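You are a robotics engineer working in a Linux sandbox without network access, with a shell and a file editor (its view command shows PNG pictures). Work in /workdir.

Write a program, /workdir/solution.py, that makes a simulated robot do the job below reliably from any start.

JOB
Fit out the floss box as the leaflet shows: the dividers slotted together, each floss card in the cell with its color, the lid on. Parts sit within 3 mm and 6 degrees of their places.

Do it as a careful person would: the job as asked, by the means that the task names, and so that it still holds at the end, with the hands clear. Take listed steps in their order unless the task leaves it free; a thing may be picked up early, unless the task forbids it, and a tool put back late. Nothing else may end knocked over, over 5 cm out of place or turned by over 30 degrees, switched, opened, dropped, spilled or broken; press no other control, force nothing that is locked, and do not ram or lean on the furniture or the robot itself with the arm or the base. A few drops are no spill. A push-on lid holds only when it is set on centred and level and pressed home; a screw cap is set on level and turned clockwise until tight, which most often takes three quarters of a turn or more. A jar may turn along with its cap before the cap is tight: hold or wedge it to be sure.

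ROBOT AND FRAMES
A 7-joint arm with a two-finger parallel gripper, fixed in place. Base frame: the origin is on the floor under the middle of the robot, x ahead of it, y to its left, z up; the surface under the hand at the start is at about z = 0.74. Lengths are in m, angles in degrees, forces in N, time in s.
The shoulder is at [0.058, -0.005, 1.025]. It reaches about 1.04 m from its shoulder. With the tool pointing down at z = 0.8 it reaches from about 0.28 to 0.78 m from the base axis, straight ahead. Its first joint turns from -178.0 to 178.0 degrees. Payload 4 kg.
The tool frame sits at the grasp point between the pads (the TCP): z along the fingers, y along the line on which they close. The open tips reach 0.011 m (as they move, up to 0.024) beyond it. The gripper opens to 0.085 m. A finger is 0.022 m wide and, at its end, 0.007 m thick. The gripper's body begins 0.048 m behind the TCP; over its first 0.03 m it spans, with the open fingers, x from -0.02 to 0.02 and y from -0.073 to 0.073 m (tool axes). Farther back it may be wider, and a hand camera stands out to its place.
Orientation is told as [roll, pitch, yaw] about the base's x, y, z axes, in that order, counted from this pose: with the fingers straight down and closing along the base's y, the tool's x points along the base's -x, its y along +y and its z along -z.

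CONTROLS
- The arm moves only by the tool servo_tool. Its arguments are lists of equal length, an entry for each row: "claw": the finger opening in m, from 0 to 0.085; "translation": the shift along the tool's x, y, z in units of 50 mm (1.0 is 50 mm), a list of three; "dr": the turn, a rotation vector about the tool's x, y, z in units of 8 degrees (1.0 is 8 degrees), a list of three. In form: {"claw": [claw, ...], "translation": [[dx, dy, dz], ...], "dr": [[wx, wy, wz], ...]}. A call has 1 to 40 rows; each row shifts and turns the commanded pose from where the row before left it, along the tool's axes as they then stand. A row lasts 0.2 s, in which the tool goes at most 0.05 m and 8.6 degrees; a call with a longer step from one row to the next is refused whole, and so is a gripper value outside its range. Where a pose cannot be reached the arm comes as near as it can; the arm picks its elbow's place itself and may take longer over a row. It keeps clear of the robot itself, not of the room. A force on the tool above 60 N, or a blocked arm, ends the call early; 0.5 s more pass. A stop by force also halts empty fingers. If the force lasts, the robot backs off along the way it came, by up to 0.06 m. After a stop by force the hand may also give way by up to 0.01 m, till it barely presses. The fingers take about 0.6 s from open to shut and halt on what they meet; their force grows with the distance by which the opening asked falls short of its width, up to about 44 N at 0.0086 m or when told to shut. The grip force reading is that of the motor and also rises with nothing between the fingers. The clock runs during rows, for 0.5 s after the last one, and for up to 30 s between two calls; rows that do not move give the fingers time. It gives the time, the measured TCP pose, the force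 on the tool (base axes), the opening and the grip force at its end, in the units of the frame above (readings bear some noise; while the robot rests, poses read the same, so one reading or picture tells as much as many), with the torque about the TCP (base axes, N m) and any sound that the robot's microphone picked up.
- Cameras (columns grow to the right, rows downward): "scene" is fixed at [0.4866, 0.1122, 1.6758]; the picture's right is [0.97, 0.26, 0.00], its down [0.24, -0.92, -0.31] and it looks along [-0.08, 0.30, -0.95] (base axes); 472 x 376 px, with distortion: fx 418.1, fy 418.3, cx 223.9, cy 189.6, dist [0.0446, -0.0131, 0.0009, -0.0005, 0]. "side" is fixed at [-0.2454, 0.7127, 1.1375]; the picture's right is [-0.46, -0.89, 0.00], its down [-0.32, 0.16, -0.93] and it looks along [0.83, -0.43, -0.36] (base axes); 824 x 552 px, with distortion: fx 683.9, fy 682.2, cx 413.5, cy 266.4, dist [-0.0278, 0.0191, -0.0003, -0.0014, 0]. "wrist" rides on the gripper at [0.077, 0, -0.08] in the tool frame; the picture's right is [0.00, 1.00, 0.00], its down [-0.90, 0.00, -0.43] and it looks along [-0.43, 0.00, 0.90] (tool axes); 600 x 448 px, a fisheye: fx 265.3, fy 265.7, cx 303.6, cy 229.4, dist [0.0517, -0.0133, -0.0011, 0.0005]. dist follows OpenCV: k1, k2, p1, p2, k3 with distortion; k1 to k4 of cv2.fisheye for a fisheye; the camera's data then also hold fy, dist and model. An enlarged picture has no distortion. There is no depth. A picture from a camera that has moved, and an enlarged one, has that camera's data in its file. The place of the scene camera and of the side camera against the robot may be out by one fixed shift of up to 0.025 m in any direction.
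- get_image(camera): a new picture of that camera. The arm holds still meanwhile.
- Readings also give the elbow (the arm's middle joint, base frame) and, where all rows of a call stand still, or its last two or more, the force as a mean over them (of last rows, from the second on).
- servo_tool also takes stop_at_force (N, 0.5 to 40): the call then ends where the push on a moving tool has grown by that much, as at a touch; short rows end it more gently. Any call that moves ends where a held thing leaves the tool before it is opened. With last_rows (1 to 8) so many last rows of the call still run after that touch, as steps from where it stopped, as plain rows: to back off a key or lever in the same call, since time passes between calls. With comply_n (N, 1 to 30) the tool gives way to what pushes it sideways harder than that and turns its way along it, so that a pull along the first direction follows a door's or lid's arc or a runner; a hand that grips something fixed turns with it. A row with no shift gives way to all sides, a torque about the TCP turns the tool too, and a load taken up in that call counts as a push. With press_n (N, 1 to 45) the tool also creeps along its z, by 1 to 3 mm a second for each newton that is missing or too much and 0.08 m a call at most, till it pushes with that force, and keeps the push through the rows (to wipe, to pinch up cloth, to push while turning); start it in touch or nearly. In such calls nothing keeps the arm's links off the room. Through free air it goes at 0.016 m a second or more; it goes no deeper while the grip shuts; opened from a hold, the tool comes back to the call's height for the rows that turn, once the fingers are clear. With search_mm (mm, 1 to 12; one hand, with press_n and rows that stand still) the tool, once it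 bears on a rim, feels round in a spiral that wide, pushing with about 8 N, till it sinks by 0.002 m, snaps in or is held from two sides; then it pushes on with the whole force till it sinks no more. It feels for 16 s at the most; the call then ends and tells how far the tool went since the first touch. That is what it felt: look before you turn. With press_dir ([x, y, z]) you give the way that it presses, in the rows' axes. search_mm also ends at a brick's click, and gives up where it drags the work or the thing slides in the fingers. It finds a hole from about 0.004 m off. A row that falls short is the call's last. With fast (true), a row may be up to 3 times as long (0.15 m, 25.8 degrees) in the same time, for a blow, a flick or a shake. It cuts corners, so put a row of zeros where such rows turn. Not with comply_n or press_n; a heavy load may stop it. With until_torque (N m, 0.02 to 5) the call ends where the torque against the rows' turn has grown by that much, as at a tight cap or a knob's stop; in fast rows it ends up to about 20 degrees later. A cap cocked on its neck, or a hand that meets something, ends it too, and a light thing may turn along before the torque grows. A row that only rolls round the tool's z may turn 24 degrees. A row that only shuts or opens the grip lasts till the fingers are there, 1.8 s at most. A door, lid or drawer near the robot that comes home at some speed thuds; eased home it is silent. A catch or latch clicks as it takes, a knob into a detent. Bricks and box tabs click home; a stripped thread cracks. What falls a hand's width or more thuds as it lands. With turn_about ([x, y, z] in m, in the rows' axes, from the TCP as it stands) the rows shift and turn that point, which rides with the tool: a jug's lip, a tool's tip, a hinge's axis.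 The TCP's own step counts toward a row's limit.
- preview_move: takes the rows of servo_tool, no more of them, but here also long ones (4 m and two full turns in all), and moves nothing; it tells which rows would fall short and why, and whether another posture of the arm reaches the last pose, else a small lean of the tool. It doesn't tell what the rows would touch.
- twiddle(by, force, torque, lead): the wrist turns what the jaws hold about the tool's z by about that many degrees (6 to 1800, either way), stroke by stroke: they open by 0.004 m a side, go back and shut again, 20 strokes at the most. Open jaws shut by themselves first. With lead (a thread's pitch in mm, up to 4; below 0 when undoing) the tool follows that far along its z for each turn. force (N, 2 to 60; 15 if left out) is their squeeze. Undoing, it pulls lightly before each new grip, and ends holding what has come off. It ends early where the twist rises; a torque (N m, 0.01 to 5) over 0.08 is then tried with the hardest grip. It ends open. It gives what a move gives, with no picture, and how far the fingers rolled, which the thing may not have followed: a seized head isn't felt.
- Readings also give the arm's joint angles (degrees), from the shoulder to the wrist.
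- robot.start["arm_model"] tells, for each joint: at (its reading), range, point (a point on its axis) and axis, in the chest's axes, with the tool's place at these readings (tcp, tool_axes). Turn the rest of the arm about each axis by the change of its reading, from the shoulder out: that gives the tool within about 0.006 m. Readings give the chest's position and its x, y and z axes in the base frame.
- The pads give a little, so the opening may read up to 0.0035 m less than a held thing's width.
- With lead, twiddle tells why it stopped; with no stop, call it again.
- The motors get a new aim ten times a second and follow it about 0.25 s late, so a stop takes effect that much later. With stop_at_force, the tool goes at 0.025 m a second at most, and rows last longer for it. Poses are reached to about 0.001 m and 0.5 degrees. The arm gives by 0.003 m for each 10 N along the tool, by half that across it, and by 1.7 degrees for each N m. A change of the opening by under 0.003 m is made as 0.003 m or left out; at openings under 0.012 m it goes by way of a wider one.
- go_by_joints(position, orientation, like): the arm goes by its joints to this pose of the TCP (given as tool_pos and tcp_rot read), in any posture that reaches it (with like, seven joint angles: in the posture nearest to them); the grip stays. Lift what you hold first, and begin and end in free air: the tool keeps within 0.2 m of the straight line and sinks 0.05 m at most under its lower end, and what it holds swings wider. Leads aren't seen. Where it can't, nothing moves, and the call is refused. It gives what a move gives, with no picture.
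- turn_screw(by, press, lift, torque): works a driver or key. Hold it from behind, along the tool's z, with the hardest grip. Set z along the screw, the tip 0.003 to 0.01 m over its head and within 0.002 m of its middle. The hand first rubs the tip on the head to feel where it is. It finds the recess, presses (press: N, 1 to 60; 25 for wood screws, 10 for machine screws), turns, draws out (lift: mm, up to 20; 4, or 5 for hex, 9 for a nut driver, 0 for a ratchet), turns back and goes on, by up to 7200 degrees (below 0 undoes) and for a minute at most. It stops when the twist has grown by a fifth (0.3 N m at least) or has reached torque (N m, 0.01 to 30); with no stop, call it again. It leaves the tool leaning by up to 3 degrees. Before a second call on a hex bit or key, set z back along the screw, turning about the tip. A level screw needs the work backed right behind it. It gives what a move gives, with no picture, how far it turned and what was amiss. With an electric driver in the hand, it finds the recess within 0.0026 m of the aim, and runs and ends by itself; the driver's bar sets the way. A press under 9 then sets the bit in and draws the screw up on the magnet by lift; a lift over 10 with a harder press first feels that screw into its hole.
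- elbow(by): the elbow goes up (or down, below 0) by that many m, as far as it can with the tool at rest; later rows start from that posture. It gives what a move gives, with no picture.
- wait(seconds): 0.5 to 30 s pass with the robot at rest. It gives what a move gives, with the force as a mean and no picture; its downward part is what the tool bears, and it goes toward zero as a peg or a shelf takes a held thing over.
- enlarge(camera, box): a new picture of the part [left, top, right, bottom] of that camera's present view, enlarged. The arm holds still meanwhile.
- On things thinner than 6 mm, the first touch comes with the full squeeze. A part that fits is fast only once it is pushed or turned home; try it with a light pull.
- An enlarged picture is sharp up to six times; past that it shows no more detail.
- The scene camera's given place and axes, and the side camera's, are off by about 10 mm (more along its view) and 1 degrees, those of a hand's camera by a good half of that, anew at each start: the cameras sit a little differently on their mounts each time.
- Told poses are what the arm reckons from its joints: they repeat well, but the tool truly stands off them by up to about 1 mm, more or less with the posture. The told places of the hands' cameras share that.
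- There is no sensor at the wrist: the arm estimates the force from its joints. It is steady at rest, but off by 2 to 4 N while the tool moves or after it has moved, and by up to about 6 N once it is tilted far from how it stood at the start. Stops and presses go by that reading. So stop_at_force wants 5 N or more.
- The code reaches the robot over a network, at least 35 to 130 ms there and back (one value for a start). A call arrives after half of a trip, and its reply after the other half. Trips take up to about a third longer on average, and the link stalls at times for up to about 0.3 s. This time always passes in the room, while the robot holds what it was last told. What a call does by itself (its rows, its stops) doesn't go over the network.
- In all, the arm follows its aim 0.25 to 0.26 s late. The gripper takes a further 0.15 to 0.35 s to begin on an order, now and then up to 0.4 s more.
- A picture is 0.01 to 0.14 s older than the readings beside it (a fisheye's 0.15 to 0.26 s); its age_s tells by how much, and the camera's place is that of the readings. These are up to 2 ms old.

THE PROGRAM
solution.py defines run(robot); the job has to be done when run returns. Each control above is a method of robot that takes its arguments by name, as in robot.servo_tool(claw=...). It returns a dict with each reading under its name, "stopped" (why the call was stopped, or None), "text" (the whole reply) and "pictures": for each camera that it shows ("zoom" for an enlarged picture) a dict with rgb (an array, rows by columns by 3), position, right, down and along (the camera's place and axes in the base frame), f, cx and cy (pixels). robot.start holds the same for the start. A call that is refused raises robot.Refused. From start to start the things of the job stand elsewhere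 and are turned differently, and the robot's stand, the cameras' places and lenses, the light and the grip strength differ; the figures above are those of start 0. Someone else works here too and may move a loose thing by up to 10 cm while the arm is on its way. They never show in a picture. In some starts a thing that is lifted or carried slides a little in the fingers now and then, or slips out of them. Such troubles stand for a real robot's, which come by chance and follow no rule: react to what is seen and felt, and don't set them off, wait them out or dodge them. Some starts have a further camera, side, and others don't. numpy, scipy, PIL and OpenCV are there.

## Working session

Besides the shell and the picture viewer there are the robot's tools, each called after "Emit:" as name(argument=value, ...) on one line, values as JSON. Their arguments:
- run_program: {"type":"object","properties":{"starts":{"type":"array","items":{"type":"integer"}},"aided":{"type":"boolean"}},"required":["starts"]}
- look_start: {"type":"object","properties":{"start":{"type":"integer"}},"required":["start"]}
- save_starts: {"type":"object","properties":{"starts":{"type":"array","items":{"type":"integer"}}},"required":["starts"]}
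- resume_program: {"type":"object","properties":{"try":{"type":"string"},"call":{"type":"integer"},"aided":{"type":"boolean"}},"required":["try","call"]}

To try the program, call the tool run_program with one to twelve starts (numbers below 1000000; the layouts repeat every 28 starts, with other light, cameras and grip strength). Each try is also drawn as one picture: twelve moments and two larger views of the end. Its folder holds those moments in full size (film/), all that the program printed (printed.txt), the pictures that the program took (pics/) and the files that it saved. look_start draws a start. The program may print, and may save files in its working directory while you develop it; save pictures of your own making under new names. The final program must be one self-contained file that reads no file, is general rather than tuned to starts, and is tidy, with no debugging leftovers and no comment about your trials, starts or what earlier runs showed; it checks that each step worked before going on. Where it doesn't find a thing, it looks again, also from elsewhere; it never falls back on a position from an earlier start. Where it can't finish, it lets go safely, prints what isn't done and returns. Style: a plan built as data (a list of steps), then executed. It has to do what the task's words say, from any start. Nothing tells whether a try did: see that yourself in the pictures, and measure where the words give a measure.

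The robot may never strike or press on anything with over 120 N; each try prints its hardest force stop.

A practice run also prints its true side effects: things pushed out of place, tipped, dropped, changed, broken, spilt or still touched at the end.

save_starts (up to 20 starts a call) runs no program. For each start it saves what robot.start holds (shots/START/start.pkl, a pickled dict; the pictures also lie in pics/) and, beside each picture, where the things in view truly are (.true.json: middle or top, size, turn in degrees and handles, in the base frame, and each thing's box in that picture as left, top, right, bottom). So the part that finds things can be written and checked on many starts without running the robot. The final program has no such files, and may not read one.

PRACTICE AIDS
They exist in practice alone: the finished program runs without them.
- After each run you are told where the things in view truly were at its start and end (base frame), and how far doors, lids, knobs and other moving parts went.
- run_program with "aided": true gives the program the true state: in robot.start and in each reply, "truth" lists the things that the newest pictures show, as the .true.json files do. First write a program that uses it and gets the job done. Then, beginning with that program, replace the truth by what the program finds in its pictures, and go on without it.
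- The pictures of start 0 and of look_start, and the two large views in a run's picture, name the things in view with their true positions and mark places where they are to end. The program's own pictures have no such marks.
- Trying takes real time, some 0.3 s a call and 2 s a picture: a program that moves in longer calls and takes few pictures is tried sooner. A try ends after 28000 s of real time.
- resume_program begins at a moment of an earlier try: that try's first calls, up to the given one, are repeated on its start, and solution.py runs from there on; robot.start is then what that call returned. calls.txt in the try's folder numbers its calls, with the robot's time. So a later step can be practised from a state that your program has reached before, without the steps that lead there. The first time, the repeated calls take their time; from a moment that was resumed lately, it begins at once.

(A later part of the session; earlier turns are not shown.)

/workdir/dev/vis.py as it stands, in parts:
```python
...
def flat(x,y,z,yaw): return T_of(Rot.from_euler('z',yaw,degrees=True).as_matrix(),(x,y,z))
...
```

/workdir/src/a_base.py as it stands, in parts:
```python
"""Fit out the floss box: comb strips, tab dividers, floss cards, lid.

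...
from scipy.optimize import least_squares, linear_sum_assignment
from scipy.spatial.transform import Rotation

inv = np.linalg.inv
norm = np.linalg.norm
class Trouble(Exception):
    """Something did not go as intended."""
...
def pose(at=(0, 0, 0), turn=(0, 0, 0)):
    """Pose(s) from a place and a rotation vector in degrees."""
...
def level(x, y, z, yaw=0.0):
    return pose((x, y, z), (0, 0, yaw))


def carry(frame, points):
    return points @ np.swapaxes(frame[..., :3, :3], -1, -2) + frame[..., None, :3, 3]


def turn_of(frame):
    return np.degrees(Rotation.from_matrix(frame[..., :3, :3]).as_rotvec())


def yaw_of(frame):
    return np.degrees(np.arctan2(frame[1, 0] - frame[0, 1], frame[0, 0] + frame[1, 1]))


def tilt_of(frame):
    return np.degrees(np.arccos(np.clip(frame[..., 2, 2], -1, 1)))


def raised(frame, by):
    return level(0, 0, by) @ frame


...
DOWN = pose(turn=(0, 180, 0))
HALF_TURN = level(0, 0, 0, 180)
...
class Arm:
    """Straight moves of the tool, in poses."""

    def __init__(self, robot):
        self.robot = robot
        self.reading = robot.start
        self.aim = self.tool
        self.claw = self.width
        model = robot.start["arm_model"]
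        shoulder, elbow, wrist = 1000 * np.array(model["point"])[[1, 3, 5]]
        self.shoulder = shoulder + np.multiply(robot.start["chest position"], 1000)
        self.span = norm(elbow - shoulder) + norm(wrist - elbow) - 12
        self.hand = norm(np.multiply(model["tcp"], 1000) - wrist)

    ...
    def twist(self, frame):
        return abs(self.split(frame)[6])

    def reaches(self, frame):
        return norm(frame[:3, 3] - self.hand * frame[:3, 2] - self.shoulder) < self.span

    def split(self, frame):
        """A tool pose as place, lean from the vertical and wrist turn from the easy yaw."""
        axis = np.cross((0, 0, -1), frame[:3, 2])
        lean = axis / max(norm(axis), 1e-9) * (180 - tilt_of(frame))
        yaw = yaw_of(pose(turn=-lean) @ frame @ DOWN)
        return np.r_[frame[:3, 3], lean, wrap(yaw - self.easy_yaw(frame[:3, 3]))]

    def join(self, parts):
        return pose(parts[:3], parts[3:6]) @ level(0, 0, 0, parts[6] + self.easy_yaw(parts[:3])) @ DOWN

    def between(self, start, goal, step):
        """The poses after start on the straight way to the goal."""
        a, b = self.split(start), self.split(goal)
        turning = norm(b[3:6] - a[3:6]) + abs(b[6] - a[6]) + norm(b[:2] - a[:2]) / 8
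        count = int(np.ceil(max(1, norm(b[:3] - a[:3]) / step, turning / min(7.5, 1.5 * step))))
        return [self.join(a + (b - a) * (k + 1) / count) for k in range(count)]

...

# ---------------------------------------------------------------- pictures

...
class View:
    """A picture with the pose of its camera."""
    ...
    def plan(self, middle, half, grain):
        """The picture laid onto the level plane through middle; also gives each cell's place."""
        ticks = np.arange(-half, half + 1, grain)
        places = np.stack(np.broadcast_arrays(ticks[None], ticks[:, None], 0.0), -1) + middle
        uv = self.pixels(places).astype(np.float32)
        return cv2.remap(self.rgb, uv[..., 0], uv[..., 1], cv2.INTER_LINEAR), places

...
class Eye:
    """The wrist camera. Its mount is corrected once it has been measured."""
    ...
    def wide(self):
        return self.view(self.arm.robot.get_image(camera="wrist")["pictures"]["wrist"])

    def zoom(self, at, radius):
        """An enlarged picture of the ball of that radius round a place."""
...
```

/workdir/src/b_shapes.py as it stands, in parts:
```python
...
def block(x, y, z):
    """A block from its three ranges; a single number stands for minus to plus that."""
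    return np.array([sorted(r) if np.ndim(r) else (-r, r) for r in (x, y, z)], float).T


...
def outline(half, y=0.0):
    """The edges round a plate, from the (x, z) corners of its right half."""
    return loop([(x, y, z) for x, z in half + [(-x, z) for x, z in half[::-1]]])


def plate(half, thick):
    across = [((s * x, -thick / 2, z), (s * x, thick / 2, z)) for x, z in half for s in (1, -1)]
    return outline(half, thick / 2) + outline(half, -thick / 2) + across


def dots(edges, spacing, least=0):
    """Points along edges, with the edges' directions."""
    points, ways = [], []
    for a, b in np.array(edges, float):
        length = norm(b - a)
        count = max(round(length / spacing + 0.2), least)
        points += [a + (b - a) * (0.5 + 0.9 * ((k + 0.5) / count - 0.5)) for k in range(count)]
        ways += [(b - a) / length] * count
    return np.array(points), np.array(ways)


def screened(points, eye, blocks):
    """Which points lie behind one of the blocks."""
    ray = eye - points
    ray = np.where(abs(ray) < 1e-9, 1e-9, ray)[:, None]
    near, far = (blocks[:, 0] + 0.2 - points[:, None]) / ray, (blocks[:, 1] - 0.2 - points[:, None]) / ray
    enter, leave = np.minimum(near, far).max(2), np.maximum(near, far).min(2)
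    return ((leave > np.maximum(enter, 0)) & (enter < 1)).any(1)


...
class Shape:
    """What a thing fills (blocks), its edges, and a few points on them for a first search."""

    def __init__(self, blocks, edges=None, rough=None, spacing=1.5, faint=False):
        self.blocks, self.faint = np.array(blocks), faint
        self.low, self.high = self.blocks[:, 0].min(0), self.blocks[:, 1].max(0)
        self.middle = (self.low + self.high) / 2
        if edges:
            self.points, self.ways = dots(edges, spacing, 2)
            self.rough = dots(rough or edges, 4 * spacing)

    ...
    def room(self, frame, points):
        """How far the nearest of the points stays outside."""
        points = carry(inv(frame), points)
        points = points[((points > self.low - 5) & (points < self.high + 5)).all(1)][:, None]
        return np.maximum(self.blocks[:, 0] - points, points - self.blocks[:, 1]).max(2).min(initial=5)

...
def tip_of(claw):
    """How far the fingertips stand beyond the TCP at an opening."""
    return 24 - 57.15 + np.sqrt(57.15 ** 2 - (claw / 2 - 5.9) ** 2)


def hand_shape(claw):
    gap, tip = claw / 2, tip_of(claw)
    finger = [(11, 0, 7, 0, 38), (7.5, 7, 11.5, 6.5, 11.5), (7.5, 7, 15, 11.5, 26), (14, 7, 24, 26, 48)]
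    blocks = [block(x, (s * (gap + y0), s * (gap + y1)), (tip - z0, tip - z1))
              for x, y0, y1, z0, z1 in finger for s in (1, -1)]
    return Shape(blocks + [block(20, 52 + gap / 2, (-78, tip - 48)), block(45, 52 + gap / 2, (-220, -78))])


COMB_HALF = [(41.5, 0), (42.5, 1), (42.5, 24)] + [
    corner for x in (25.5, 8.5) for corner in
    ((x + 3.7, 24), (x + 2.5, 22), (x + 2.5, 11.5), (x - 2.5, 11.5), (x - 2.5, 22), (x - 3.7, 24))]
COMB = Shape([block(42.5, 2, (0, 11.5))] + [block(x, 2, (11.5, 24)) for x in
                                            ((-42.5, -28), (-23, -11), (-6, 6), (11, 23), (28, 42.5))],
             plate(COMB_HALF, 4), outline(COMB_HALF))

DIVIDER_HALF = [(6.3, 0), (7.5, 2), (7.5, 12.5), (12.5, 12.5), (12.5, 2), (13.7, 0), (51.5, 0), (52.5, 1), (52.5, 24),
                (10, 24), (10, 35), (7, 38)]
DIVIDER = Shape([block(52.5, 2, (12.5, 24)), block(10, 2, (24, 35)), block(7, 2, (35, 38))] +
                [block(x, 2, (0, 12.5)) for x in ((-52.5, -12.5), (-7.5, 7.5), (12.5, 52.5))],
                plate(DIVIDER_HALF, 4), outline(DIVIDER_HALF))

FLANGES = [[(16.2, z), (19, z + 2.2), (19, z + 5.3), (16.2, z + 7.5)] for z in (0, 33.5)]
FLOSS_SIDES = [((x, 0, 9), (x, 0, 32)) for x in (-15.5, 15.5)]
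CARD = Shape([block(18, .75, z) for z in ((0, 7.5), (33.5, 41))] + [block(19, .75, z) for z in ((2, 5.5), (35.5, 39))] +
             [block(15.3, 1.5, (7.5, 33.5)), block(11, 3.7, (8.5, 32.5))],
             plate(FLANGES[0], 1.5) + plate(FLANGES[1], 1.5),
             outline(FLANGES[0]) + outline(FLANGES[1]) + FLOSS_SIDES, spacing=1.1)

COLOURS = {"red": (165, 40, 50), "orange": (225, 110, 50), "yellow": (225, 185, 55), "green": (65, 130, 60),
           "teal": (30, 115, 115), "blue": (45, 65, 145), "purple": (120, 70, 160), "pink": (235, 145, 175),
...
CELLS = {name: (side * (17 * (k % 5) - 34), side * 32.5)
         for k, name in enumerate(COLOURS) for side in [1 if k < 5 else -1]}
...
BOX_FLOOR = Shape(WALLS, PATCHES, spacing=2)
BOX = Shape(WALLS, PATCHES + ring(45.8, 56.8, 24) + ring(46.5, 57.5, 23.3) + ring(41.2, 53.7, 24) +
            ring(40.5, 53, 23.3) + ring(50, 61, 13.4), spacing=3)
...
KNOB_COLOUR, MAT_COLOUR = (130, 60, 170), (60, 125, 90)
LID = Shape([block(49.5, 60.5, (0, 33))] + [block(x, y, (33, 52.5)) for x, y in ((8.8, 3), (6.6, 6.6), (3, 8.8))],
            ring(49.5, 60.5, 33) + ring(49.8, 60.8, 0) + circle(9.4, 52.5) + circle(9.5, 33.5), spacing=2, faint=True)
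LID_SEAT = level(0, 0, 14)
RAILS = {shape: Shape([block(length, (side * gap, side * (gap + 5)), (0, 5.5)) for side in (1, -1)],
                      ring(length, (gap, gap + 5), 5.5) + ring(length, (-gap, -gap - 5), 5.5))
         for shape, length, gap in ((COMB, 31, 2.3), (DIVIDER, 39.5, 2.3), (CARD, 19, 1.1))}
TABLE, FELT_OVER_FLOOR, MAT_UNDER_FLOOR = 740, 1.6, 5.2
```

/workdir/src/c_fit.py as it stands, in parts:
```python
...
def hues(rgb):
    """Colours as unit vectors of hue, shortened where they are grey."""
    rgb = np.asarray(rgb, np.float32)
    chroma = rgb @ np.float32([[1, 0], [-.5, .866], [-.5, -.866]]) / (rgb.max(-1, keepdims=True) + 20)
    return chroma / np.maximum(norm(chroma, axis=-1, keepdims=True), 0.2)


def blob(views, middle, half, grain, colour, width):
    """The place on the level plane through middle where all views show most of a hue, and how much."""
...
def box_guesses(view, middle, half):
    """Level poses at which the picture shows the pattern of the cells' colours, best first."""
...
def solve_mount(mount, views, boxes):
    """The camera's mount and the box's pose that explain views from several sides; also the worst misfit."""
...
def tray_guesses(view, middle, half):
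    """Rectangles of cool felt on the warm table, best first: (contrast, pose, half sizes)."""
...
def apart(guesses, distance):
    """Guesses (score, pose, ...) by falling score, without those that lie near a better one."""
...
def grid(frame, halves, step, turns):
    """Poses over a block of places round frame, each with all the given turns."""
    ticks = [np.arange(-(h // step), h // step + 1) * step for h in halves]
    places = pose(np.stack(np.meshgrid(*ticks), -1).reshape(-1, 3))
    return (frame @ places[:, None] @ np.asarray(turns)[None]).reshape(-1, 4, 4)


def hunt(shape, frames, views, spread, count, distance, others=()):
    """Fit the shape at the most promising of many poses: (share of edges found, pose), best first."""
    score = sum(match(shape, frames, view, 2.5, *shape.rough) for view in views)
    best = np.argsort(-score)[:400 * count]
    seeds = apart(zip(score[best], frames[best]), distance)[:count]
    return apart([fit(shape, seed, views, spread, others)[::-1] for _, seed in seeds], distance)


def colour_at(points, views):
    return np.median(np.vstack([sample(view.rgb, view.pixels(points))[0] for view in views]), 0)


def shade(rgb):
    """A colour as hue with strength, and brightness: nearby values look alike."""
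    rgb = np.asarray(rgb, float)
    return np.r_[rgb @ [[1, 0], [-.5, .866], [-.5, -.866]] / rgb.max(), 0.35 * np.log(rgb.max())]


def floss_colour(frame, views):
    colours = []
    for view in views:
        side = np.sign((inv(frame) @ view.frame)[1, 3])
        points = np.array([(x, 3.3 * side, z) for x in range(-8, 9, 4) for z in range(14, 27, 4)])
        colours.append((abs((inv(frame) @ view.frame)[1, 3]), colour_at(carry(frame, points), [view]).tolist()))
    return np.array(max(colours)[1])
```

View /workdir/dev/a.png

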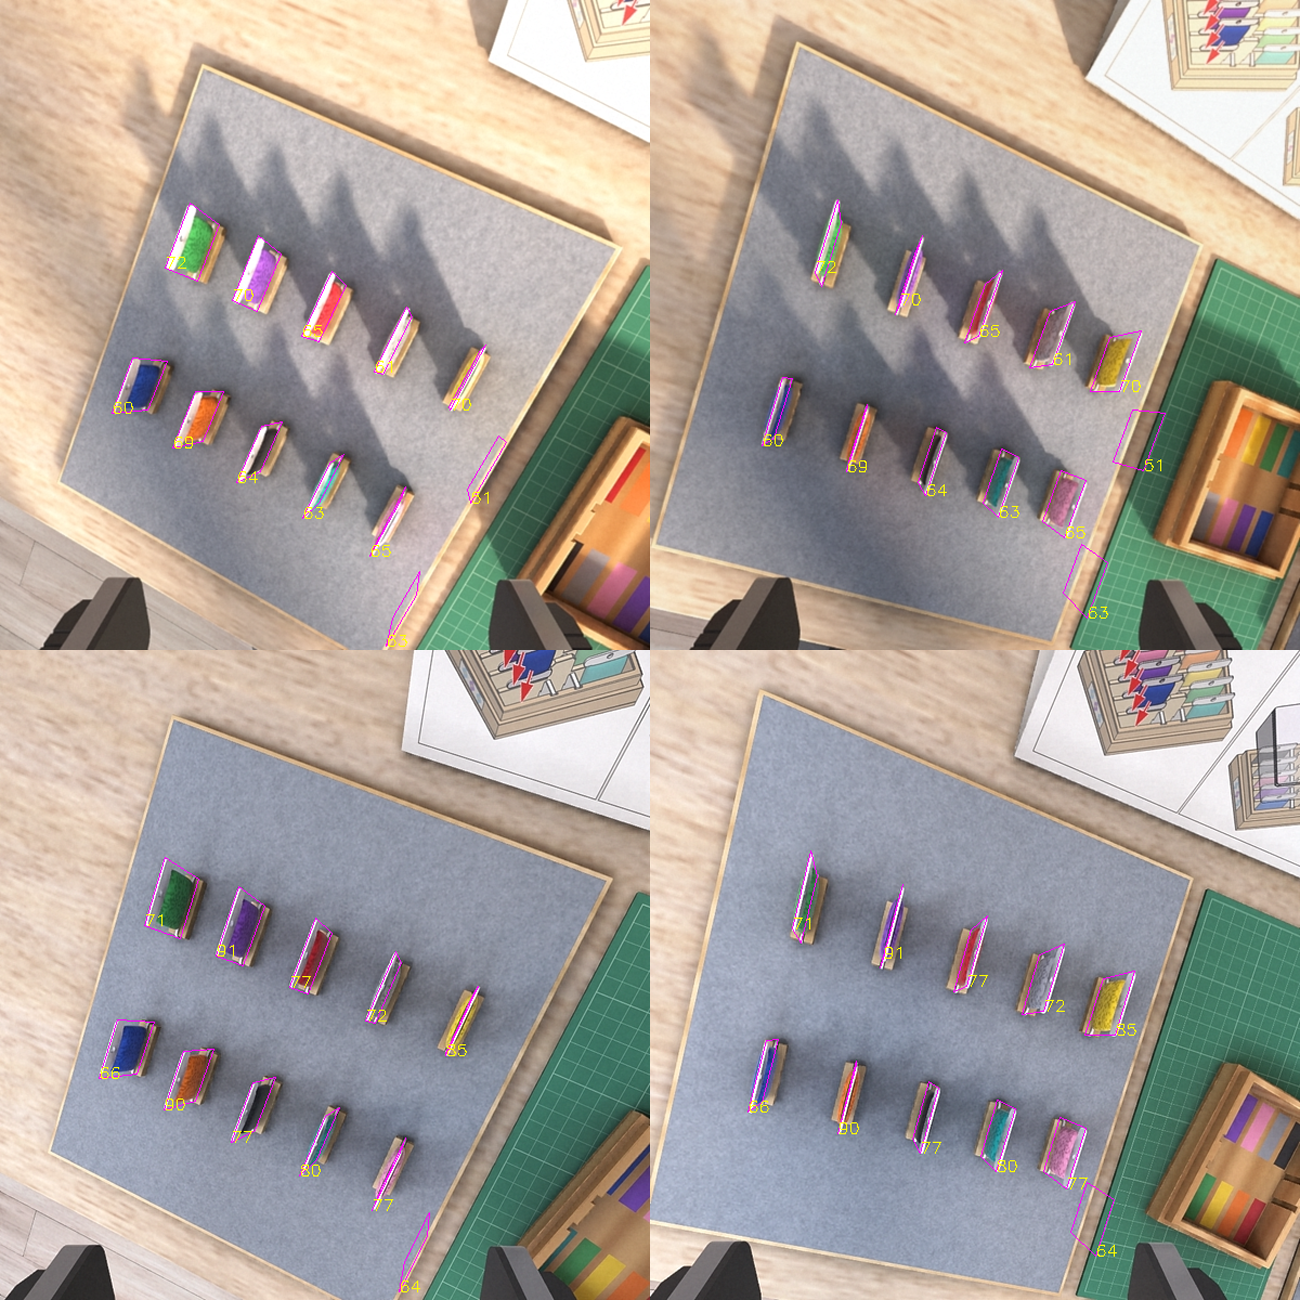

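```bash
cd /workdir && python - <<'EOF'
p='src/b_shapes.py'; s=open(p).read()
s=s.replace('''def screened(''','''def screened(''')
# plates: sparser points along the length, holds and pinches
s=s.replace('''def dots(edges, spacing, least=0):
    """Points along edges, with the edges' directions."""''','''def dots(edges, spacing, least=0, lengthwise=1.0):
    """Points along edges, with the edges' directions; those along x may stand wider apart."""''')
s=s.replace('''        count = max(round(length / spacing + 0.2), least)
''','''        count = max(round(length / spacing / (lengthwise if abs(b - a)[0] > 0.9 * length else 1) + 0.2), least)
''')
s=s.replace("rough=None, spacing=1.5, faint=False):","rough=None, spacing=1.5, lengthwise=1.0, faint=False):").replace("dots(edges, spacing, 2)","dots(edges, spacing, 2, lengthwise)")
s=s.replace('''COMB_HALF = ''','''class Plate(Shape):
    """A flat part: x along it, y through it, z up from its lower edge.

    holds are places (x, z, depth) on the upper edge for a grip by the faces; pinches are places (x, z, direction,
    width) for a grip across the part where it lies flat.
    """

    def __init__(self, blocks, edges, rough, thick, holds, pinches, reversible=False, spacing=1.5):
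        super().__init__(blocks, edges, rough, spacing, lengthwise=2)
        self.thick, self.holds, self.pinches = thick, holds, pinches
        self.height = self.high[2]
        self.twins = [np.eye(4), HALF_TURN]
        if reversible:
            self.twins += [pose((0, 0, self.height), (180, 0, 0)) @ twin for twin in self.twins]


COMB_HALF = ''')
s=s.replace('''COMB = Shape(''','''COMB = Plate(''').replace('''             plate(COMB_HALF, 4), outline(COMB_HALF))''','''             plate(COMB_HALF, 4), outline(COMB_HALF), thick=4, holds=[(x, 24, 11) for x in (0, 17, -17, 25, -25)],
             pinches=[(x, 12, 0, 24) for x in (0, 17, -17, 33, -33)])''')
s=s.replace('''DIVIDER = Shape(''','''DIVIDER = Plate(''').replace('''                plate(DIVIDER_HALF, 4), outline(DIVIDER_HALF))''','''                plate(DIVIDER_HALF, 4), outline(DIVIDER_HALF), thick=4,
                holds=[(0, 38, 10)] + [(x, 24, 7) for x in (27, -27, 38, -38)],
                pinches=[(0, 19, 0, 38)] + [(x, 12, 0, 24) for x in (25, -25, 42, -42)])''')
s=s.replace('''CARD = Shape(''','''CARD = Plate(''').replace('''outline(FLANGES[0]) + outline(FLANGES[1]) + FLOSS_SIDES, spacing=1.1)''','''outline(FLANGES[0]) + outline(FLANGES[1]) + FLOSS_SIDES, thick=1.5,
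             holds=[(x, 41, 6.5) for x in (0, 8, -8)], pinches=[(0, 20.5, 90, 31)], reversible=True, spacing=1.1)''')
a=s.index('COLOURS = {'); b=s.index('CELLS = ')
s=s[:b]+'''FLOSS = {"red": (163, 66, 63), "orange": (173, 89, 44), "yellow": (163, 137, 42), "green": (49, 97, 55),
         "teal": (55, 109, 104), "blue": (48, 70, 135), "purple": (104, 62, 129), "pink": (170, 104, 129),
         "grey": (117, 110, 110), "black": (62, 60, 58)}
'''+s[b:]
open(p,'w').write(s)
EOF
cat > src/d_bench.py <<'EOF'


# ---------------------------------------------------------------- what stands on the table

class Thing:
    def __init__(self, name, shape, frame):
        self.name, self.shape, self.pose = name, shape, frame
        self.home, self.seat = frame, None

    @property
    def middle(self):
        return carry(self.pose, self.shape.middle[None])[0]


def points_of(things, near, radius):
    """Points on the things' surfaces, within a level distance of a place."""
    clouds = [carry(thing.pose, thing.shape.skin) for thing in things
              if norm((thing.middle - near)[:2]) < radius + norm(thing.shape.high - thing.shape.middle)]
    points = np.vstack(clouds + [np.zeros((0, 3))])
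    return points[norm(points[:, :2] - near[:2], axis=1) < radius]


def slab(name, frame, halves):
    return Thing(name, Shape([block(*halves, (-2, 0))]), frame)


class Bench:
    """The robot at the table: where things are, and how it gets about and looks at them."""

    def __init__(self, robot):
        self.arm = Arm(robot)
        self.eye = Eye(self.arm)
        self.box = self.lid = self.mat = self.held = self.hold = None
        self.parts, self.rails, self.trays = [], [], []

    def things(self, *without):
        return [thing for thing in self.parts + self.rails + [self.box, self.lid]
                if thing and thing is not self.held and thing not in without]

    def cloud(self, near, radius, *without):
        return points_of(self.things(*without) + self.trays + [self.mat] * bool(self.mat), near, radius)

    def screens(self, thing):
        """What may stand between the camera and a thing."""
        near = [other for other in self.things(thing, self.lid) if norm(other.middle - thing.middle) < 100]
        if self.held and self.held not in (thing, self.lid):
            self.held.pose = self.arm.tool @ self.hold
            near.append(self.held)
        return [(other.shape, other.pose) for other in near]

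    def in_box(self, thing):
        return (abs(carry(inv(self.box.pose), thing.middle[None])[0]) < (50, 61, 60)).all()

    def set_box(self, frame):
        for thing in self.things(self.box):
            if thing not in self.rails and self.in_box(thing):
                thing.pose = frame @ inv(self.box.pose) @ thing.pose
        self.box.pose = frame

    # ---- moving

    def move(self, *goals, **options):
        """A move that has to arrive, with what is held still in the hand."""
        stop = self.arm.move(*goals, **options)
        self.check_hold(stop)
        if stop:
            raise Trouble(f"the arm stopped: {stop}")

    def check_hold(self, stop=None):
        if self.held:
            thing, self.held.pose = self.held, self.arm.tool @ self.hold
            if self.arm.width < 0.7:
                self.held = None
                raise Trouble(f"the {thing.name} slipped out")

    def shortfall(self, frame, cloud, gap):
        """How much higher the hand and its load must be to pass over everything with a gap."""
        load = [(hand_shape(self.arm.width), frame)] + ([(self.held.shape, frame @ self.hold)] if self.held else [])
        corners = np.vstack([carry(place, shape.corners) for shape, place in load])
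        cloud = cloud[cloud[:, 2] > corners[:, 2].min() - gap]
        if not len(cloud):
            return 0.0
        near = cdist(corners[:, :2], cloud[:, :2]) < 24
        return max(0.0, (cloud[:, 2] + gap - corners[:, 2:])[near].max(initial=0))

    def travel(self, goal, gap=8.0, claw=None):
        """Straight up as far as needed, across, and straight down."""
        ends = [self.arm.aim, goal]
        cloud = self.cloud((ends[0] + goal)[:3, 3] / 2, norm((ends[0] - goal)[:2, 3]) / 2 + 160)[::3]
        ends = [raised(end, self.shortfall(end, cloud, gap)) for end in ends]
        way = self.arm.between(*ends, 15)
        tops = [frame[2, 3] + lack for frame in way for lack in [self.shortfall(frame, cloud, gap)] if lack > 0.5]
        ends = [raised(end, max([0] + [top - end[2, 3] for top in tops])) for end in ends]
        lift = [ends[0]] * 2 if ends[0][2, 3] > self.arm.aim[2, 3] + 0.5 else []
        if lift and claw is not None:
            self.move(*lift, step=20, rest=0)
            lift = []
        self.move(*lift, *[ends[1]] * (2 if ends[1][2, 3] > goal[2, 3] + 0.5 else 0), goal, claw=claw)

    # ---- looking

    def look(self, at, radius, distance, stands):
        """Pictures of a place from each of the stands; wide ones if no radius is given."""
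        views = []
        for stand in stands:
            self.travel(self.eye.stand(at, distance, **stand), gap=15, claw=None if self.held else 85)
            views.append(self.eye.zoom(at, radius) if radius else self.eye.wide())
        return views

    def refit(self, thing, views, spread, least, **options):
        """Fit a thing near where it is thought to be; tells whether it is there."""
        frame, quality = fit(thing.shape, thing.pose, views, spread, self.screens(thing), **options)
        if quality >= least and thing is self.box:
            self.set_box(level(*frame[:3, 3], yaw_of(frame)))
        elif quality >= least:
            thing.pose = frame
        return quality >= least

    def box_spots(self):
        """Places to look for the box: where the first pictures show its mat, then all round."""
        views = [View(picture) for picture in self.arm.robot.start["pictures"].values()]
        spots = apart([blob([view], np.array([400, 0, TABLE]), 800, 5, MAT_COLOUR, 100) for view in views], 150)
        return ([frame[:3, 3] for _, frame in spots] +
                [level(0, 0, 0, bearing)[:3, :3] @ (580, 0, TABLE) for bearing in (0, 30, 60, -30, -60, 90, -90)])

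    def find_empty_box(self):
        for spot in ([self.box.pose[:3, 3]] if self.box else []) + self.box_spots():
            view, = self.look(spot, None, 380, [dict(ahead=16)])
            score, frame = box_guesses(view, np.r_[spot[:2], TABLE + 8], 220)[0]
            if score > 0.55:
                self.box = Thing("box", BOX, frame)
                return
        raise Trouble("the box is not to be seen")

    def measure_box(self):
        """Look at the box from four sides, which also tells how the camera sits on the hand."""
        for _ in range(4):
            self.find_empty_box()
            views = self.look(self.box.middle, 85, 190, [dict(lean=0, turn=turn) for turn in (0, -75, 75)] + [{}])
            rough = [fit(BOX, self.box.pose, [view], (9, 9, 20, 0, 0, 6), rounds=5, tries=1200)[0] for view in views]
            fine = [fit(BOX_FLOOR, frame, [view], (2, 2, 3, 2, 2, 1)) for frame, view in zip(rough, views)]
            mount, frame, misfit = solve_mount(self.eye.mount, views, [frame for frame, _ in fine])
            if misfit < 1.2 and min(quality for _, quality in fine) > 0.5:
                self.eye.mount, self.box.pose = mount, frame
                return
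        raise Trouble("the views of the box do not agree")

    def find_trays(self, stand):
        felt = self.box.pose[:3, 3] + (0, 0, FELT_OVER_FLOOR)
        view, = self.look(felt, None, 400, [dict(ahead=16, **stand)])
        self.trays = [slab("tray", frame, halves) for _, frame, halves in tray_guesses(view, felt, 480)[:2]]
        image, places = view.plan(self.box.pose[:3, 3] - (0, 0, MAT_UNDER_FLOOR), 280, 2.0)
        green = cv2.morphologyEx(np.uint8(hues(image) @ hues(MAT_COLOUR) > 0.85), cv2.MORPH_OPEN, np.ones((7, 7)))
        if green.any():
            middle, size, yaw = cv2.minAreaRect(np.float32(places[green > 0][:, :2]))
            self.mat = slab("mat", level(*middle, places[0, 0, 2], yaw), np.divide(size, 2))

    def find_parts(self, swing):
        """Find the strips, the cards and the lid on the trays; tells whether all are there."""
        found = []
        for tray in self.trays:
            views = self.look(tray.middle + (0, 0, 15), 175, 330, [dict(swing=s, lean=15) for s in (-swing, swing)])
            frames = grid(tray.pose, (*(tray.shape.high[:2] - 16), 0), 2.5, [np.eye(4), level(0, 0, 0, 90)])
            dividers = apart(hunt(DIVIDER, frames, views, (3, 3, 1, 0, 0, 3), 8, 12), 30)[:4]
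            found.append((sum(quality for quality, _ in dividers), dividers, tray, views, frames))
        (*_, card_tray, card_views, card_frames), (_, dividers, _, views, frames) = sorted(found, key=lambda f: f[0])
        free = cdist(frames[:, :2, 3], [frame[:2, 3] for _, frame in dividers]).min(1) > 30
        combs = apart(hunt(COMB, frames[free], views, (3, 3, 1, 0, 0, 3), 6, 12), 30)[:2]
        cards = apart(hunt(CARD, card_frames, card_views, (3, 3, 1, 0, 0, 3), 18, 12), 30)
        felt = colour_at(card_frames[::200, :3, 3], card_views)
        costs = [[norm(shade(floss_colour(frame, card_views) / felt * 125) - shade(colour)) - quality
                  for quality, frame in cards] for colour in FLOSS.values()]
        cards = [cards[k] for k in linear_sum_assignment(costs)[1]]
        kit = ([("comb strip", COMB, *guess) for guess in combs] + [("tab divider", DIVIDER, *guess) for guess in dividers] +
               [(f"{colour} card", CARD, *guess) for colour, guess in zip(FLOSS, cards)])
        self.parts = [Thing(name, shape, frame) for name, shape, quality, frame in kit if quality > 0.5]
        self.rails = [Thing("rails", RAILS[part.shape], part.pose) for part in self.parts]
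        knob = blob(views, frames[:, :3, 3].mean(0) + (0, 0, 45), 190, 2, KNOB_COLOUR, 6)[1]
        self.lid = Thing("lid", LID, raised(knob, -45))
        return len(self.parts) == 16

    def survey(self):
        self.measure_box()
        for stand, swing in (({}, 26), (dict(lean=10, swing=12), 18), (dict(lean=35, swing=-12), 32)):
            self.find_trays(stand)
            if self.find_parts(swing):
                return self.find_lid()
        raise Trouble("not all parts are to be seen")

    def find_lid(self):
        """Find the lid by its knob: near where it was, else anywhere on the table."""
        for k, spot in enumerate([self.lid.middle] * 2 + [thing.middle for thing in [self.box] + self.trays]):
            spot, lean = np.r_[spot[:2], self.box.pose[2, 3] + 30], 20 + 4 * k
            views = self.look(spot, 170 if k else 100, 300 if k else 220, [dict(swing=s, lean=lean) for s in (-20, 20)])
            knobs = [blob(views, spot + (0, 0, z), 170 if k else 60, 2, KNOB_COLOUR, 6) for z in range(5, 75, 5)]
            score, knob = max(knobs, key=lambda guess: guess[0])
            if k and score > 0.4:
                views = self.look(knob[:3, 3] - (0, 0, 20), 100, 220, [dict(swing=s, lean=lean) for s in (-20, 20)])
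            frames = grid(raised(knob, -44), (4, 4, 6), 2, [level(0, 0, 0, yaw) for yaw in range(0, 180, 3)])
            quality, frame = hunt(LID, frames, views, (3, 3, 4, 3, 3, 3), 1, 10)[0]
            if score > 0.4 and quality > 0.42:
                self.lid.pose = frame
                return
        raise Trouble("the lid is not to be seen")

    def check_box(self, view):
        """Correct the box's pose from a picture; where it has been moved, find it again. Tells if it was there."""
        if self.refit(self.box, [view], (4, 4, 0, 0, 0, 3), 0.55):
            return True
        for lean in (20, 0, 35):
            views = self.look(self.box.middle, 190, 330, [dict(swing=s, lean=lean, ahead=22) for s in (-12, 12)])
            frames = grid(self.box.pose, (120, 120, 0), 4, [level(0, 0, 0, yaw) for yaw in range(-45, 46, 5)])
            quality, frame = hunt(BOX, frames, views, (4, 4, 0, 0, 0, 4), 3, 10)[0]
            if quality > 0.45:
                self.set_box(frame)
                return False
        raise Trouble("the box is not to be seen")
EOF
cat > src/e_job.py <<'EOF'


# ---------------------------------------------------------------- the work

LEANS = (0, 6, -6, 12, -12, 20, -20)
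STEEPEST = 50


def misfit(thing, seat):
    """How far a thing's middle is from its place, and by how much it is turned."""
    middle = pose(thing.shape.middle)
    misses = [inv(seat @ middle) @ thing.pose @ twin @ middle for twin in thing.shape.twins]
    return norm(misses[0][:3, 3]), min(norm(turn_of(miss)) for miss in misses)


class Grasp:
    """The hand enters at one pose, open by claw, and shuts at another; the thing then has the pose hold in it."""

    def __init__(self, cost, tool, hold, width, claws, entry=None, use="insert"):
        self.cost, self.tool, self.hold, self.width, self.claws, self.use = cost, tool, hold, width, claws, use
        self.entry = tool if entry is None else entry
        self.claw = claws[0]


def face_grasps(shape, frame):
    """Grips by the faces at the upper edge. A part that lies too flat is first raised at that edge by a finger."""
    for twin, (rank, (x, z, depth)), lean in itertools.product(shape.twins, enumerate(shape.holds), LEANS):
        part = frame @ twin
        side = np.sign(part[2, 1]) or 1
        excess = np.degrees(np.arctan2(abs(part[2, 1]), part[2, 2])) - STEEPEST
        depth = (min(depth, 7) if excess > 0 else depth) - 11 * abs(np.sin(np.radians(lean)))
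        grip = pose((x, 0, z), (0, lean, 0)) @ DOWN @ pose((0, 0, depth - tip_of(shape.thick)))
        cost = 8 * rank + abs(lean)
        if excess <= 0:
            yield Grasp(cost, part @ grip, inv(grip), shape.thick, (16, 11, shape.thick + 4.5))
        elif excess < 55:
            upright = part @ pose(turn=(-side * excess, 0, 0))
            shift = (part - upright)[:3] @ (0, 0, z, 1) + side * 5 * upright[:3, 1]
            yield Grasp(cost + 30, upright @ grip, inv(grip), shape.thick, (20,), pose(shift) @ upright @ grip)


class Job(Bench):
    def choose(self, thing, grasps, tried=0):
        """The cheapest grasp that the arm reaches and that has room; later tries vary the choice."""
        others, own = self.cloud(thing.middle, 130, thing), carry(thing.pose, thing.shape.skin)
        luck = np.random.default_rng(tried).random
        for grasp in sorted(grasps, key=lambda g: g.cost + self.arm.twist(g.tool) / 30 + 15 * tried * luck()):
            poses = (grasp.entry, grasp.tool, raised(grasp.tool, 55))
            if 180 - tilt_of(grasp.tool) > STEEPEST + 6 or self.arm.twist(grasp.tool) > 150:
                continue
            for grasp.claw in grasp.claws if all(map(self.arm.reaches, poses)) else ():
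                hand = hand_shape(grasp.claw)
                if (min(hand.room(grasp.entry, own), hand.room(grasp.entry, others), hand.room(grasp.tool, others),
                        hand_shape(grasp.width).room(grasp.tool, others)) > 0.5):
                    return grasp
        return None

    def take(self, thing, grasp):
        self.travel(grasp.entry @ pose((0, 0, -22)), gap=5, claw=grasp.claw)
        self.move(grasp.entry, step=5, stop_at_force=8, rest=1)
        if grasp.entry is not grasp.tool:
            self.move(grasp.tool, step=3, rest=1)
        width = self.arm.grip(0)
        if not grasp.width - 4 < width < grasp.width + 4 or width < 0.7:
            raise Trouble(f"the fingers missed the {thing.name}")
        self.held, self.hold = thing, grasp.hold
        self.check_hold()

    def let_go(self, by=4.0):
        """Open a little and draw the fingers straight back."""
        if self.held:
            self.held.pose = self.arm.tool @ self.hold
        self.held = None
        self.arm.grip(min(85, self.arm.width + by))
        self.arm.move(self.arm.aim @ pose((0, 0, -14)), step=4, rest=0)

    def handy(self, shape, place, hold, lift):
        """Of the poses that look the same, the one that suits the wrist best."""
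        return min((place @ twin for twin in shape.twins[:2]), key=lambda frame:
                   self.arm.twist(frame @ inv(hold)) + 360 * (not self.arm.reaches(raised(frame @ inv(hold), lift))))

    def glance(self, thing, radius):
        """A picture from straight above an upright thing, as the fingers would come to it."""
        grasp = self.choose(thing, face_grasps(thing.shape, level(*thing.pose[:3, 3], yaw_of(thing.pose))))
        if grasp is None:
            return self.look(thing.middle, radius, 170, [{}])[0]
        self.travel(raised(grasp.tool, 34), claw=max(self.arm.claw, 16))
        return self.eye.zoom(thing.middle, radius)

    def locate(self, part):
        """Bring a part's pose up to date."""
        if part.pose[2, 2] > 0.95:
            inside = self.in_box(part)
            view = self.glance(part, 80 if inside else 30 + part.shape.high[0] / 2)
            if (not inside or self.check_box(view)) and self.refit(part, [view], (3, 3, 0.3, 8, 0.3, 3), 0.7):
                return
        raise Trouble(f"the {part.name} is not to be seen")

    def measure_hold(self):
        """See how the held part sits in the fingers; it may have slid."""
        part = self.held
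        view = self.eye.zoom(part.middle, 12 + part.shape.high[0])
        for spread in ((1.2, 0.6, 5, 0.5, 2, 0.5), (8, 0.6, 10, 0.5, 25, 0.5)):
            if self.refit(part, [view], spread, 0.7, rounds=5):
                self.hold = inv(self.arm.tool) @ part.pose
                return
        raise Trouble(f"the {part.name} sits askew in the fingers")

    def lower(self, seat, press):
        """Lower the held thing onto its seat, the last bit slowly; tells whether it got there."""
        tool = seat @ inv(self.hold)
        stop = self.arm.move(raised(tool, 2.5), step=4, stop_at_force=7, rest=1)
        self.check_hold()
        if not stop:
            self.arm.move(raised(tool, -press), step=1, stop_at_force=7, rest=1)
            self.check_hold()
        return self.arm.tool[2, 3] < tool[2, 3] + 2

    def bring(self, thing, measure):
        """Hold the thing just over its seat, lined up by what the camera sees there; gives the seat's pose."""
        for _ in range(4):
            lift = self.cloud(self.box.middle, 70)[:, 2].max() + 6 - (self.box.pose @ thing.seat)[2, 3]
            seat = self.handy(thing.shape, self.box.pose @ thing.seat, self.hold, lift)
            self.travel(raised(seat, lift) @ inv(self.hold), gap=5)
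            before = self.box.pose
            if self.check_box(self.eye.zoom(self.box.middle, 85)):
                measure()
                seat = self.box.pose @ inv(before) @ seat
                self.move(raised(seat, lift) @ inv(self.hold), step=10, rest=1)
                return seat
        raise Trouble("the box does not stay in its place")

    def insert(self, part):
        for _ in range(3):
            seat = self.bring(part, self.measure_hold)
            if self.lower(seat, 0.7):
                self.let_go()
                part.pose = seat
                return
        raise Trouble(f"the {part.name} does not go in")

    def sits(self, thing):
        shift, turn = misfit(thing, self.box.pose @ thing.seat)
        return shift < 2.0 and turn < 3.5

    def persist(self, action, tries):
        """Repeat an action till it tells that all is well."""
        trouble = Trouble("it does not stay in its place")
        for tried in range(tries):
            try:
                if action(tried):
                    return
            except Trouble as setback:
                trouble = setback
                self.free_hand()
        raise trouble

    def free_hand(self):
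        self.let_go()

    def settle(self, part):
        def attempt(tried):
            self.locate(part)
            if self.sits(part):
                return True
            grasp = self.choose(part, face_grasps(part.shape, part.pose), tried)
            if grasp is None:
                raise Trouble(f"there is no room to take the {part.name}")
            self.take(part, grasp)
            self.insert(part)
            return False

        self.persist(attempt, 4)

    def fit_in(self, name, seat):
        """Put the nearest free part of that name in its seat."""
        part = min((part for part in self.parts if part.name == name and part.seat is None),
                   key=lambda part: norm(part.middle - self.box.middle))
        part.seat = seat
        self.settle(part)

    def knob_grasps(self):
        """Grips on the knob, the better the less they turn the wrist both here and over the box."""
        for yaw, lean in itertools.product(range(0, 360, 15), (0, 6, 12, 18, -6, -12, -18)):
            grip = level(0, 0, 40, yaw) @ pose(turn=(0, lean, 0)) @ DOWN @ pose((0, 0, -tip_of(19)))
            seat = self.handy(LID, self.box.pose @ LID_SEAT, inv(grip), 40)
            yield Grasp(abs(lean) + self.arm.twist(seat @ grip) / 40, self.lid.pose @ grip, inv(grip), 19, (36,))

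    def measure_lid(self):
        view = self.eye.zoom(self.lid.middle, 90)
        for spread in ((1.5, 1.5, 3, 1.5, 1.5, 2), (4, 4, 6, 10, 10, 20)):
            if self.refit(self.lid, [view], spread, 0.45, rounds=5):
                self.hold = inv(self.arm.tool) @ self.lid.pose
                return
        raise Trouble("the lid sits askew in the fingers")

    def put_lid_on(self):
        self.lid.seat = LID_SEAT
        self.find_lid()
        self.take(self.lid, self.choose(self.lid, self.knob_grasps()))
        for _ in range(3):
            seat = self.bring(self.lid, self.measure_lid)
            if self.lower(seat, 4):
                break
        self.let_go(14)
        self.find_lid()

    def stand_clear(self):
        self.travel(raised(self.arm.aim, 60))
EOF
cat > src/f_plan.py <<'EOF'


# ---------------------------------------------------------------- the plan

PLAN = ([("find the box and the parts", Job.survey)] +
        [(f"comb strip {k + 1}", Job.fit_in, "comb strip", level(0, y, 0)) for k, y in enumerate((10, -10))] +
        [(f"tab divider {k + 1}", Job.fit_in, "tab divider", level(x, 0, 0, 90))
         for k, x in enumerate((-25.5, -8.5, 8.5, 25.5))] +
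        [(f"{colour} card", Job.fit_in, f"{colour} card", level(x, y, 0, 90)) for colour, (x, y) in CELLS.items()] +
        [("lid", Job.put_lid_on)])


def run(robot):
    job = Job(robot)
    for k, (title, action, *arguments) in enumerate(PLAN):
        try:
            action(job, *arguments)
        except (Trouble, robot.Refused) as trouble:
            print(f"Stopped at '{title}': {trouble}. Not done:", ", ".join(step[0] for step in PLAN[k:]))
            break
    else:
        print("The floss box is fitted out and closed.")
    job.stand_clear()
EOF
python - <<'EOF'
p='/workdir/src/a_base.py'; s=open(p).read()
s=s.replace("from scipy.spatial.transform","from scipy.spatial.distance import cdist\nfrom scipy.spatial.transform"); open(p,'w').write(s)
p='/workdir/src/b_shapes.py'; s=open(p).read()
s=s.replace('''        self.middle = (self.low + self.high) / 2
''','''        self.middle = (self.low + self.high) / 2
        self.twins = [np.eye(4), HALF_TURN]
''').replace('''        self.height = self.high[2]
        self.twins = [np.eye(4), HALF_TURN]
''','''        self.height = self.high[2]
''')
s=s.replace('''def hand_shape(claw):
    gap, tip = claw / 2, tip_of(claw)
''','''def hand_shape(claw):
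    return hand_at(round(2 * claw) / 4)


@functools.lru_cache(None)
def hand_at(gap):
    tip = tip_of(2 * gap)
''')
open(p,'w').write(s)
EOF
cat > dev/tail.py <<'EOF'


# ================= dev hooks
import pickle, time, traceback
np.set_printoptions(precision=1, suppress=True, linewidth=200)
class Dev: log=None; job=None; n=0; truth=[]; calls=0; t0=time.process_time()
def say(*a): print(*a, file=Dev.log, flush=True)
def P(T): return f"{T[:3,3]} y{yaw_of(T):.1f} t{tilt_of(T):.1f}"
def state():
    j=Dev.job; f=lambda t:(t.name,t.pose,t.seat)
    return dict(mount=j.eye.mount,box=j.box and j.box.pose,lid=j.lid and j.lid.pose,parts=[f(t) for t in j.parts],rails=[t.pose for t in j.rails],
                ground=[(t.name,t.pose,t.shape.high[:2]) for t in j.trays+[j.mat] if t],held=j.parts.index(j.held) if j.held in j.parts else ('lid' if j.held else None),hold=j.hold)
def hook(cls,name,after=None,before=None):
    old=getattr(cls,name)
    def new(self,*a,**k):
        if before: before(self,*a,**k)
        r=old(self,*a,**k)
        if after: after(self,r,*a,**k)
        return r
    setattr(cls,name,new)
class Spy:
    def __init__(s,r): s._r=r; s.start=r.start; s.Refused=r.Refused; Dev.truth=r.start.get('truth',[])
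    def __getattr__(s,n):
        def f(**k):
            r=getattr(s._r,n)(**k); Dev.calls+=1
            if r.get('pictures') and 'truth' in r: Dev.truth=r['truth']
            return r
        return f
def on_view(e,v,*a):
    Dev.n+=1; v.n=Dev.n
    ok,buf=cv2.imencode('.png',v.rgb)
    pickle.dump(dict(png=buf,lens=v.lens,tool=v.tool,width=v.width,state=state(),truth=Dev.truth),open(f'v{Dev.n}.pkl','wb'))
    say(f'  view {Dev.n} call {Dev.calls}')
hook(Eye,'view',on_view)
def on_move(a,r,*g,**k):
    d=a.reading; say(f"    move c{Dev.calls} t{d['time']} {a.tool[:3,3]} {a.split(a.tool)[3:]} e{(a.tool-g[-1])[:3,3] if g else ''} w{a.width:.1f} F{d['wrist_force']}",r or '',d.get('sound') or '')
hook(Arm,'move',on_move)
def truth_of(t):
    nm='floss card' if 'card' in t.name else 'floss box' if t.name=='box' else t.name
    c=[x for x in Dev.truth if x['name']==nm]
    if not c: return ''
    m=t.middle if t.name!='box' else t.pose[:3,3]+(0,0,9.5)
    x=min(c,key=lambda x:norm(np.multiply(x['centre'],1000)-m)); e=m-np.multiply(x['centre'],1000)
    return f"ERR{e} ty{x.get('yaw')} tt{x.get('tilt')}" if norm(e)<30 else 'ERR none near'
_fit=fit
def fit(*a,**k):
    r=_fit(*a,**k); Dev.last=r; return r
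def on_refit(j,r,t,views,spread,*a,**k):
    say(f"  refit {t.name} v{[v.n for v in views]} q{Dev.last[1]:.2f} {r} {P(Dev.last[0])} d{(inv(Dev.before)@Dev.last[0])[:3,3]}{turn_of(inv(Dev.before)@Dev.last[0])}",truth_of(t))
hook(Bench,'refit',on_refit,lambda j,t,*a,**k:setattr(Dev,'before',t.pose))
hook(Job,'take',before=lambda j,t,g:say(f' take {t.name} {g.use} cost {g.cost:.0f} claw {g.claw} scoop {g.entry is not g.tool}'))
hook(Job,'sits',lambda j,r,t:say(f' sits {t.name} {r}',np.array(misfit(t,j.box.pose@t.seat))))
hook(Bench,'find_lid',lambda j,r:say(' lid',P(j.lid.pose),Dev.last[1]))
hook(Bench,'measure_box',lambda j,r:say(' box',P(j.box.pose),truth_of(j.box),'mount',(inv(j.eye.told)@j.eye.mount)[:3,3],turn_of(inv(j.eye.told)@j.eye.mount)))
hook(Bench,'find_parts',lambda j,r,*a:[say(' part',t.name,P(t.pose),truth_of(t)) for t in j.parts])
_init=Trouble.__init__
def _tr(s,*a): _init(s,*a); say('TROUBLE',*a)
Trouble.__init__=_tr
hook(Bench,'__init__',before=lambda j,*a:setattr(Dev,'job',j))
def step(title,f):
    def g(j,*a):
        say('=====',title,'call',Dev.calls,f'cpu {time.process_time()-Dev.t0:.0f}'); pickle.dump(state(),open(f's{Dev.calls}.pkl','wb')); return getattr(j,f.__name__)(*a)
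    return g
_run=run
def run(robot):
    Dev.log=open('log.txt','w'); Dev.n=0; Dev.calls=0
    PLAN[:]=[(s[0],step(s[0],s[1]),*s[2:]) for s in PLAN]
    try: _run(Spy(robot))
    except Exception: say(traceback.format_exc()); print(traceback.format_exc()[-600:])
    say('END',f'cpu {time.process_time()-Dev.t0:.0f}')
EOF
cat > dev/mk.sh <<'EOF'
#!/bin/bash
cd /workdir; cat src/*.py > solution.py; for t in "$@"; do cat dev/$t.py >> solution.py; done; python -c "import solution"
EOF
chmod +x dev/mk.sh; dev/mk.sh tail
```

```text
(no output)
```

Emit:
run_program(starts=[7], aided=true)

```text
start 7: the program ran to its end; ended at 90 s after 48 calls; force stops 0; side effects: none; picture: runs/013_start7/film.png
truly, at the start (base frame, m): floss box middle [0.435, 0.378, 0.758], turned -45.0 degrees; comb strip middle [0.584, 0.109, 0.762], turned 45.0 degrees; comb strip middle [0.613, 0.08, 0.762], turned 45.0 degrees; tab divider middle [0.464, 0.229, 0.769], turned -45.0 degrees; tab divider middle [0.493, 0.2, 0.769], turned -45.0 degrees; tab divider middle [0.523, 0.17, 0.769], turned -45.0 degrees; tab divider middle [0.553, 0.14, 0.769], turned -45.0 degrees; floss card middle [0.302, 0.571, 0.77], turned -45.0 degrees; floss card middle [0.202, 0.536, 0.77], turned -45.0 degrees; floss card middle [0.367, 0.506, 0.77], turned -45.0 degrees; floss card middle [0.237, 0.636, 0.77], turned -45.0 degrees; floss card middle [0.267, 0.471, 0.77], turned -45.0 degrees; floss card middle [0.234, 0.504, 0.77], turned -45.0 degrees; floss card middle [0.334, 0.538, 0.77], turned -45.0 degrees; floss card middle [0.299, 0.439, 0.77], turned -45.0 degrees; floss card middle [0.269, 0.603, 0.77], turned -45.0 degrees
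truly, at the end (base frame, m): floss box middle [0.435, 0.378, 0.758], turned -45.0 degrees; comb strip middle [0.446, 0.384, 0.773], turned 123.0 degrees; comb strip middle [0.613, 0.08, 0.762], turned 45.0 degrees; tab divider middle [0.463, 0.23, 0.769], turned -45.0 degrees; tab divider middle [0.493, 0.2, 0.769], turned -45.0 degrees; tab divider middle [0.523, 0.17, 0.769], turned -45.0 degrees; tab divider middle [0.553, 0.14, 0.769], turned -45.0 degrees; floss card middle [0.302, 0.571, 0.77], turned -45.0 degrees; floss card middle [0.202, 0.536, 0.77], turned -45.0 degrees; floss card middle [0.367, 0.506, 0.77], turned -45.0 degrees; floss card middle [0.237, 0.636, 0.77], turned -45.0 degrees; floss card middle [0.267, 0.471, 0.77], turned -45.0 degrees; floss card middle [0.234, 0.504, 0.77], turned -45.0 degrees; floss card middle [0.334, 0.538, 0.77], turned -45.0 degrees; floss card middle [0.299, 0.439, 0.77], turned -45.0 degrees; floss card middle [0.269, 0.603, 0.77], turned -45.0 degrees
Stopped at 'comb strip 1': the comb strip is not to be seen. Not done: comb strip 1, comb strip 2, tab divider 1, tab divider 2, tab divider 3, tab divider 4, red card, orange card, yellow card, green card, teal card, blue card, purple card, pink card, grey card, black card, lid
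```

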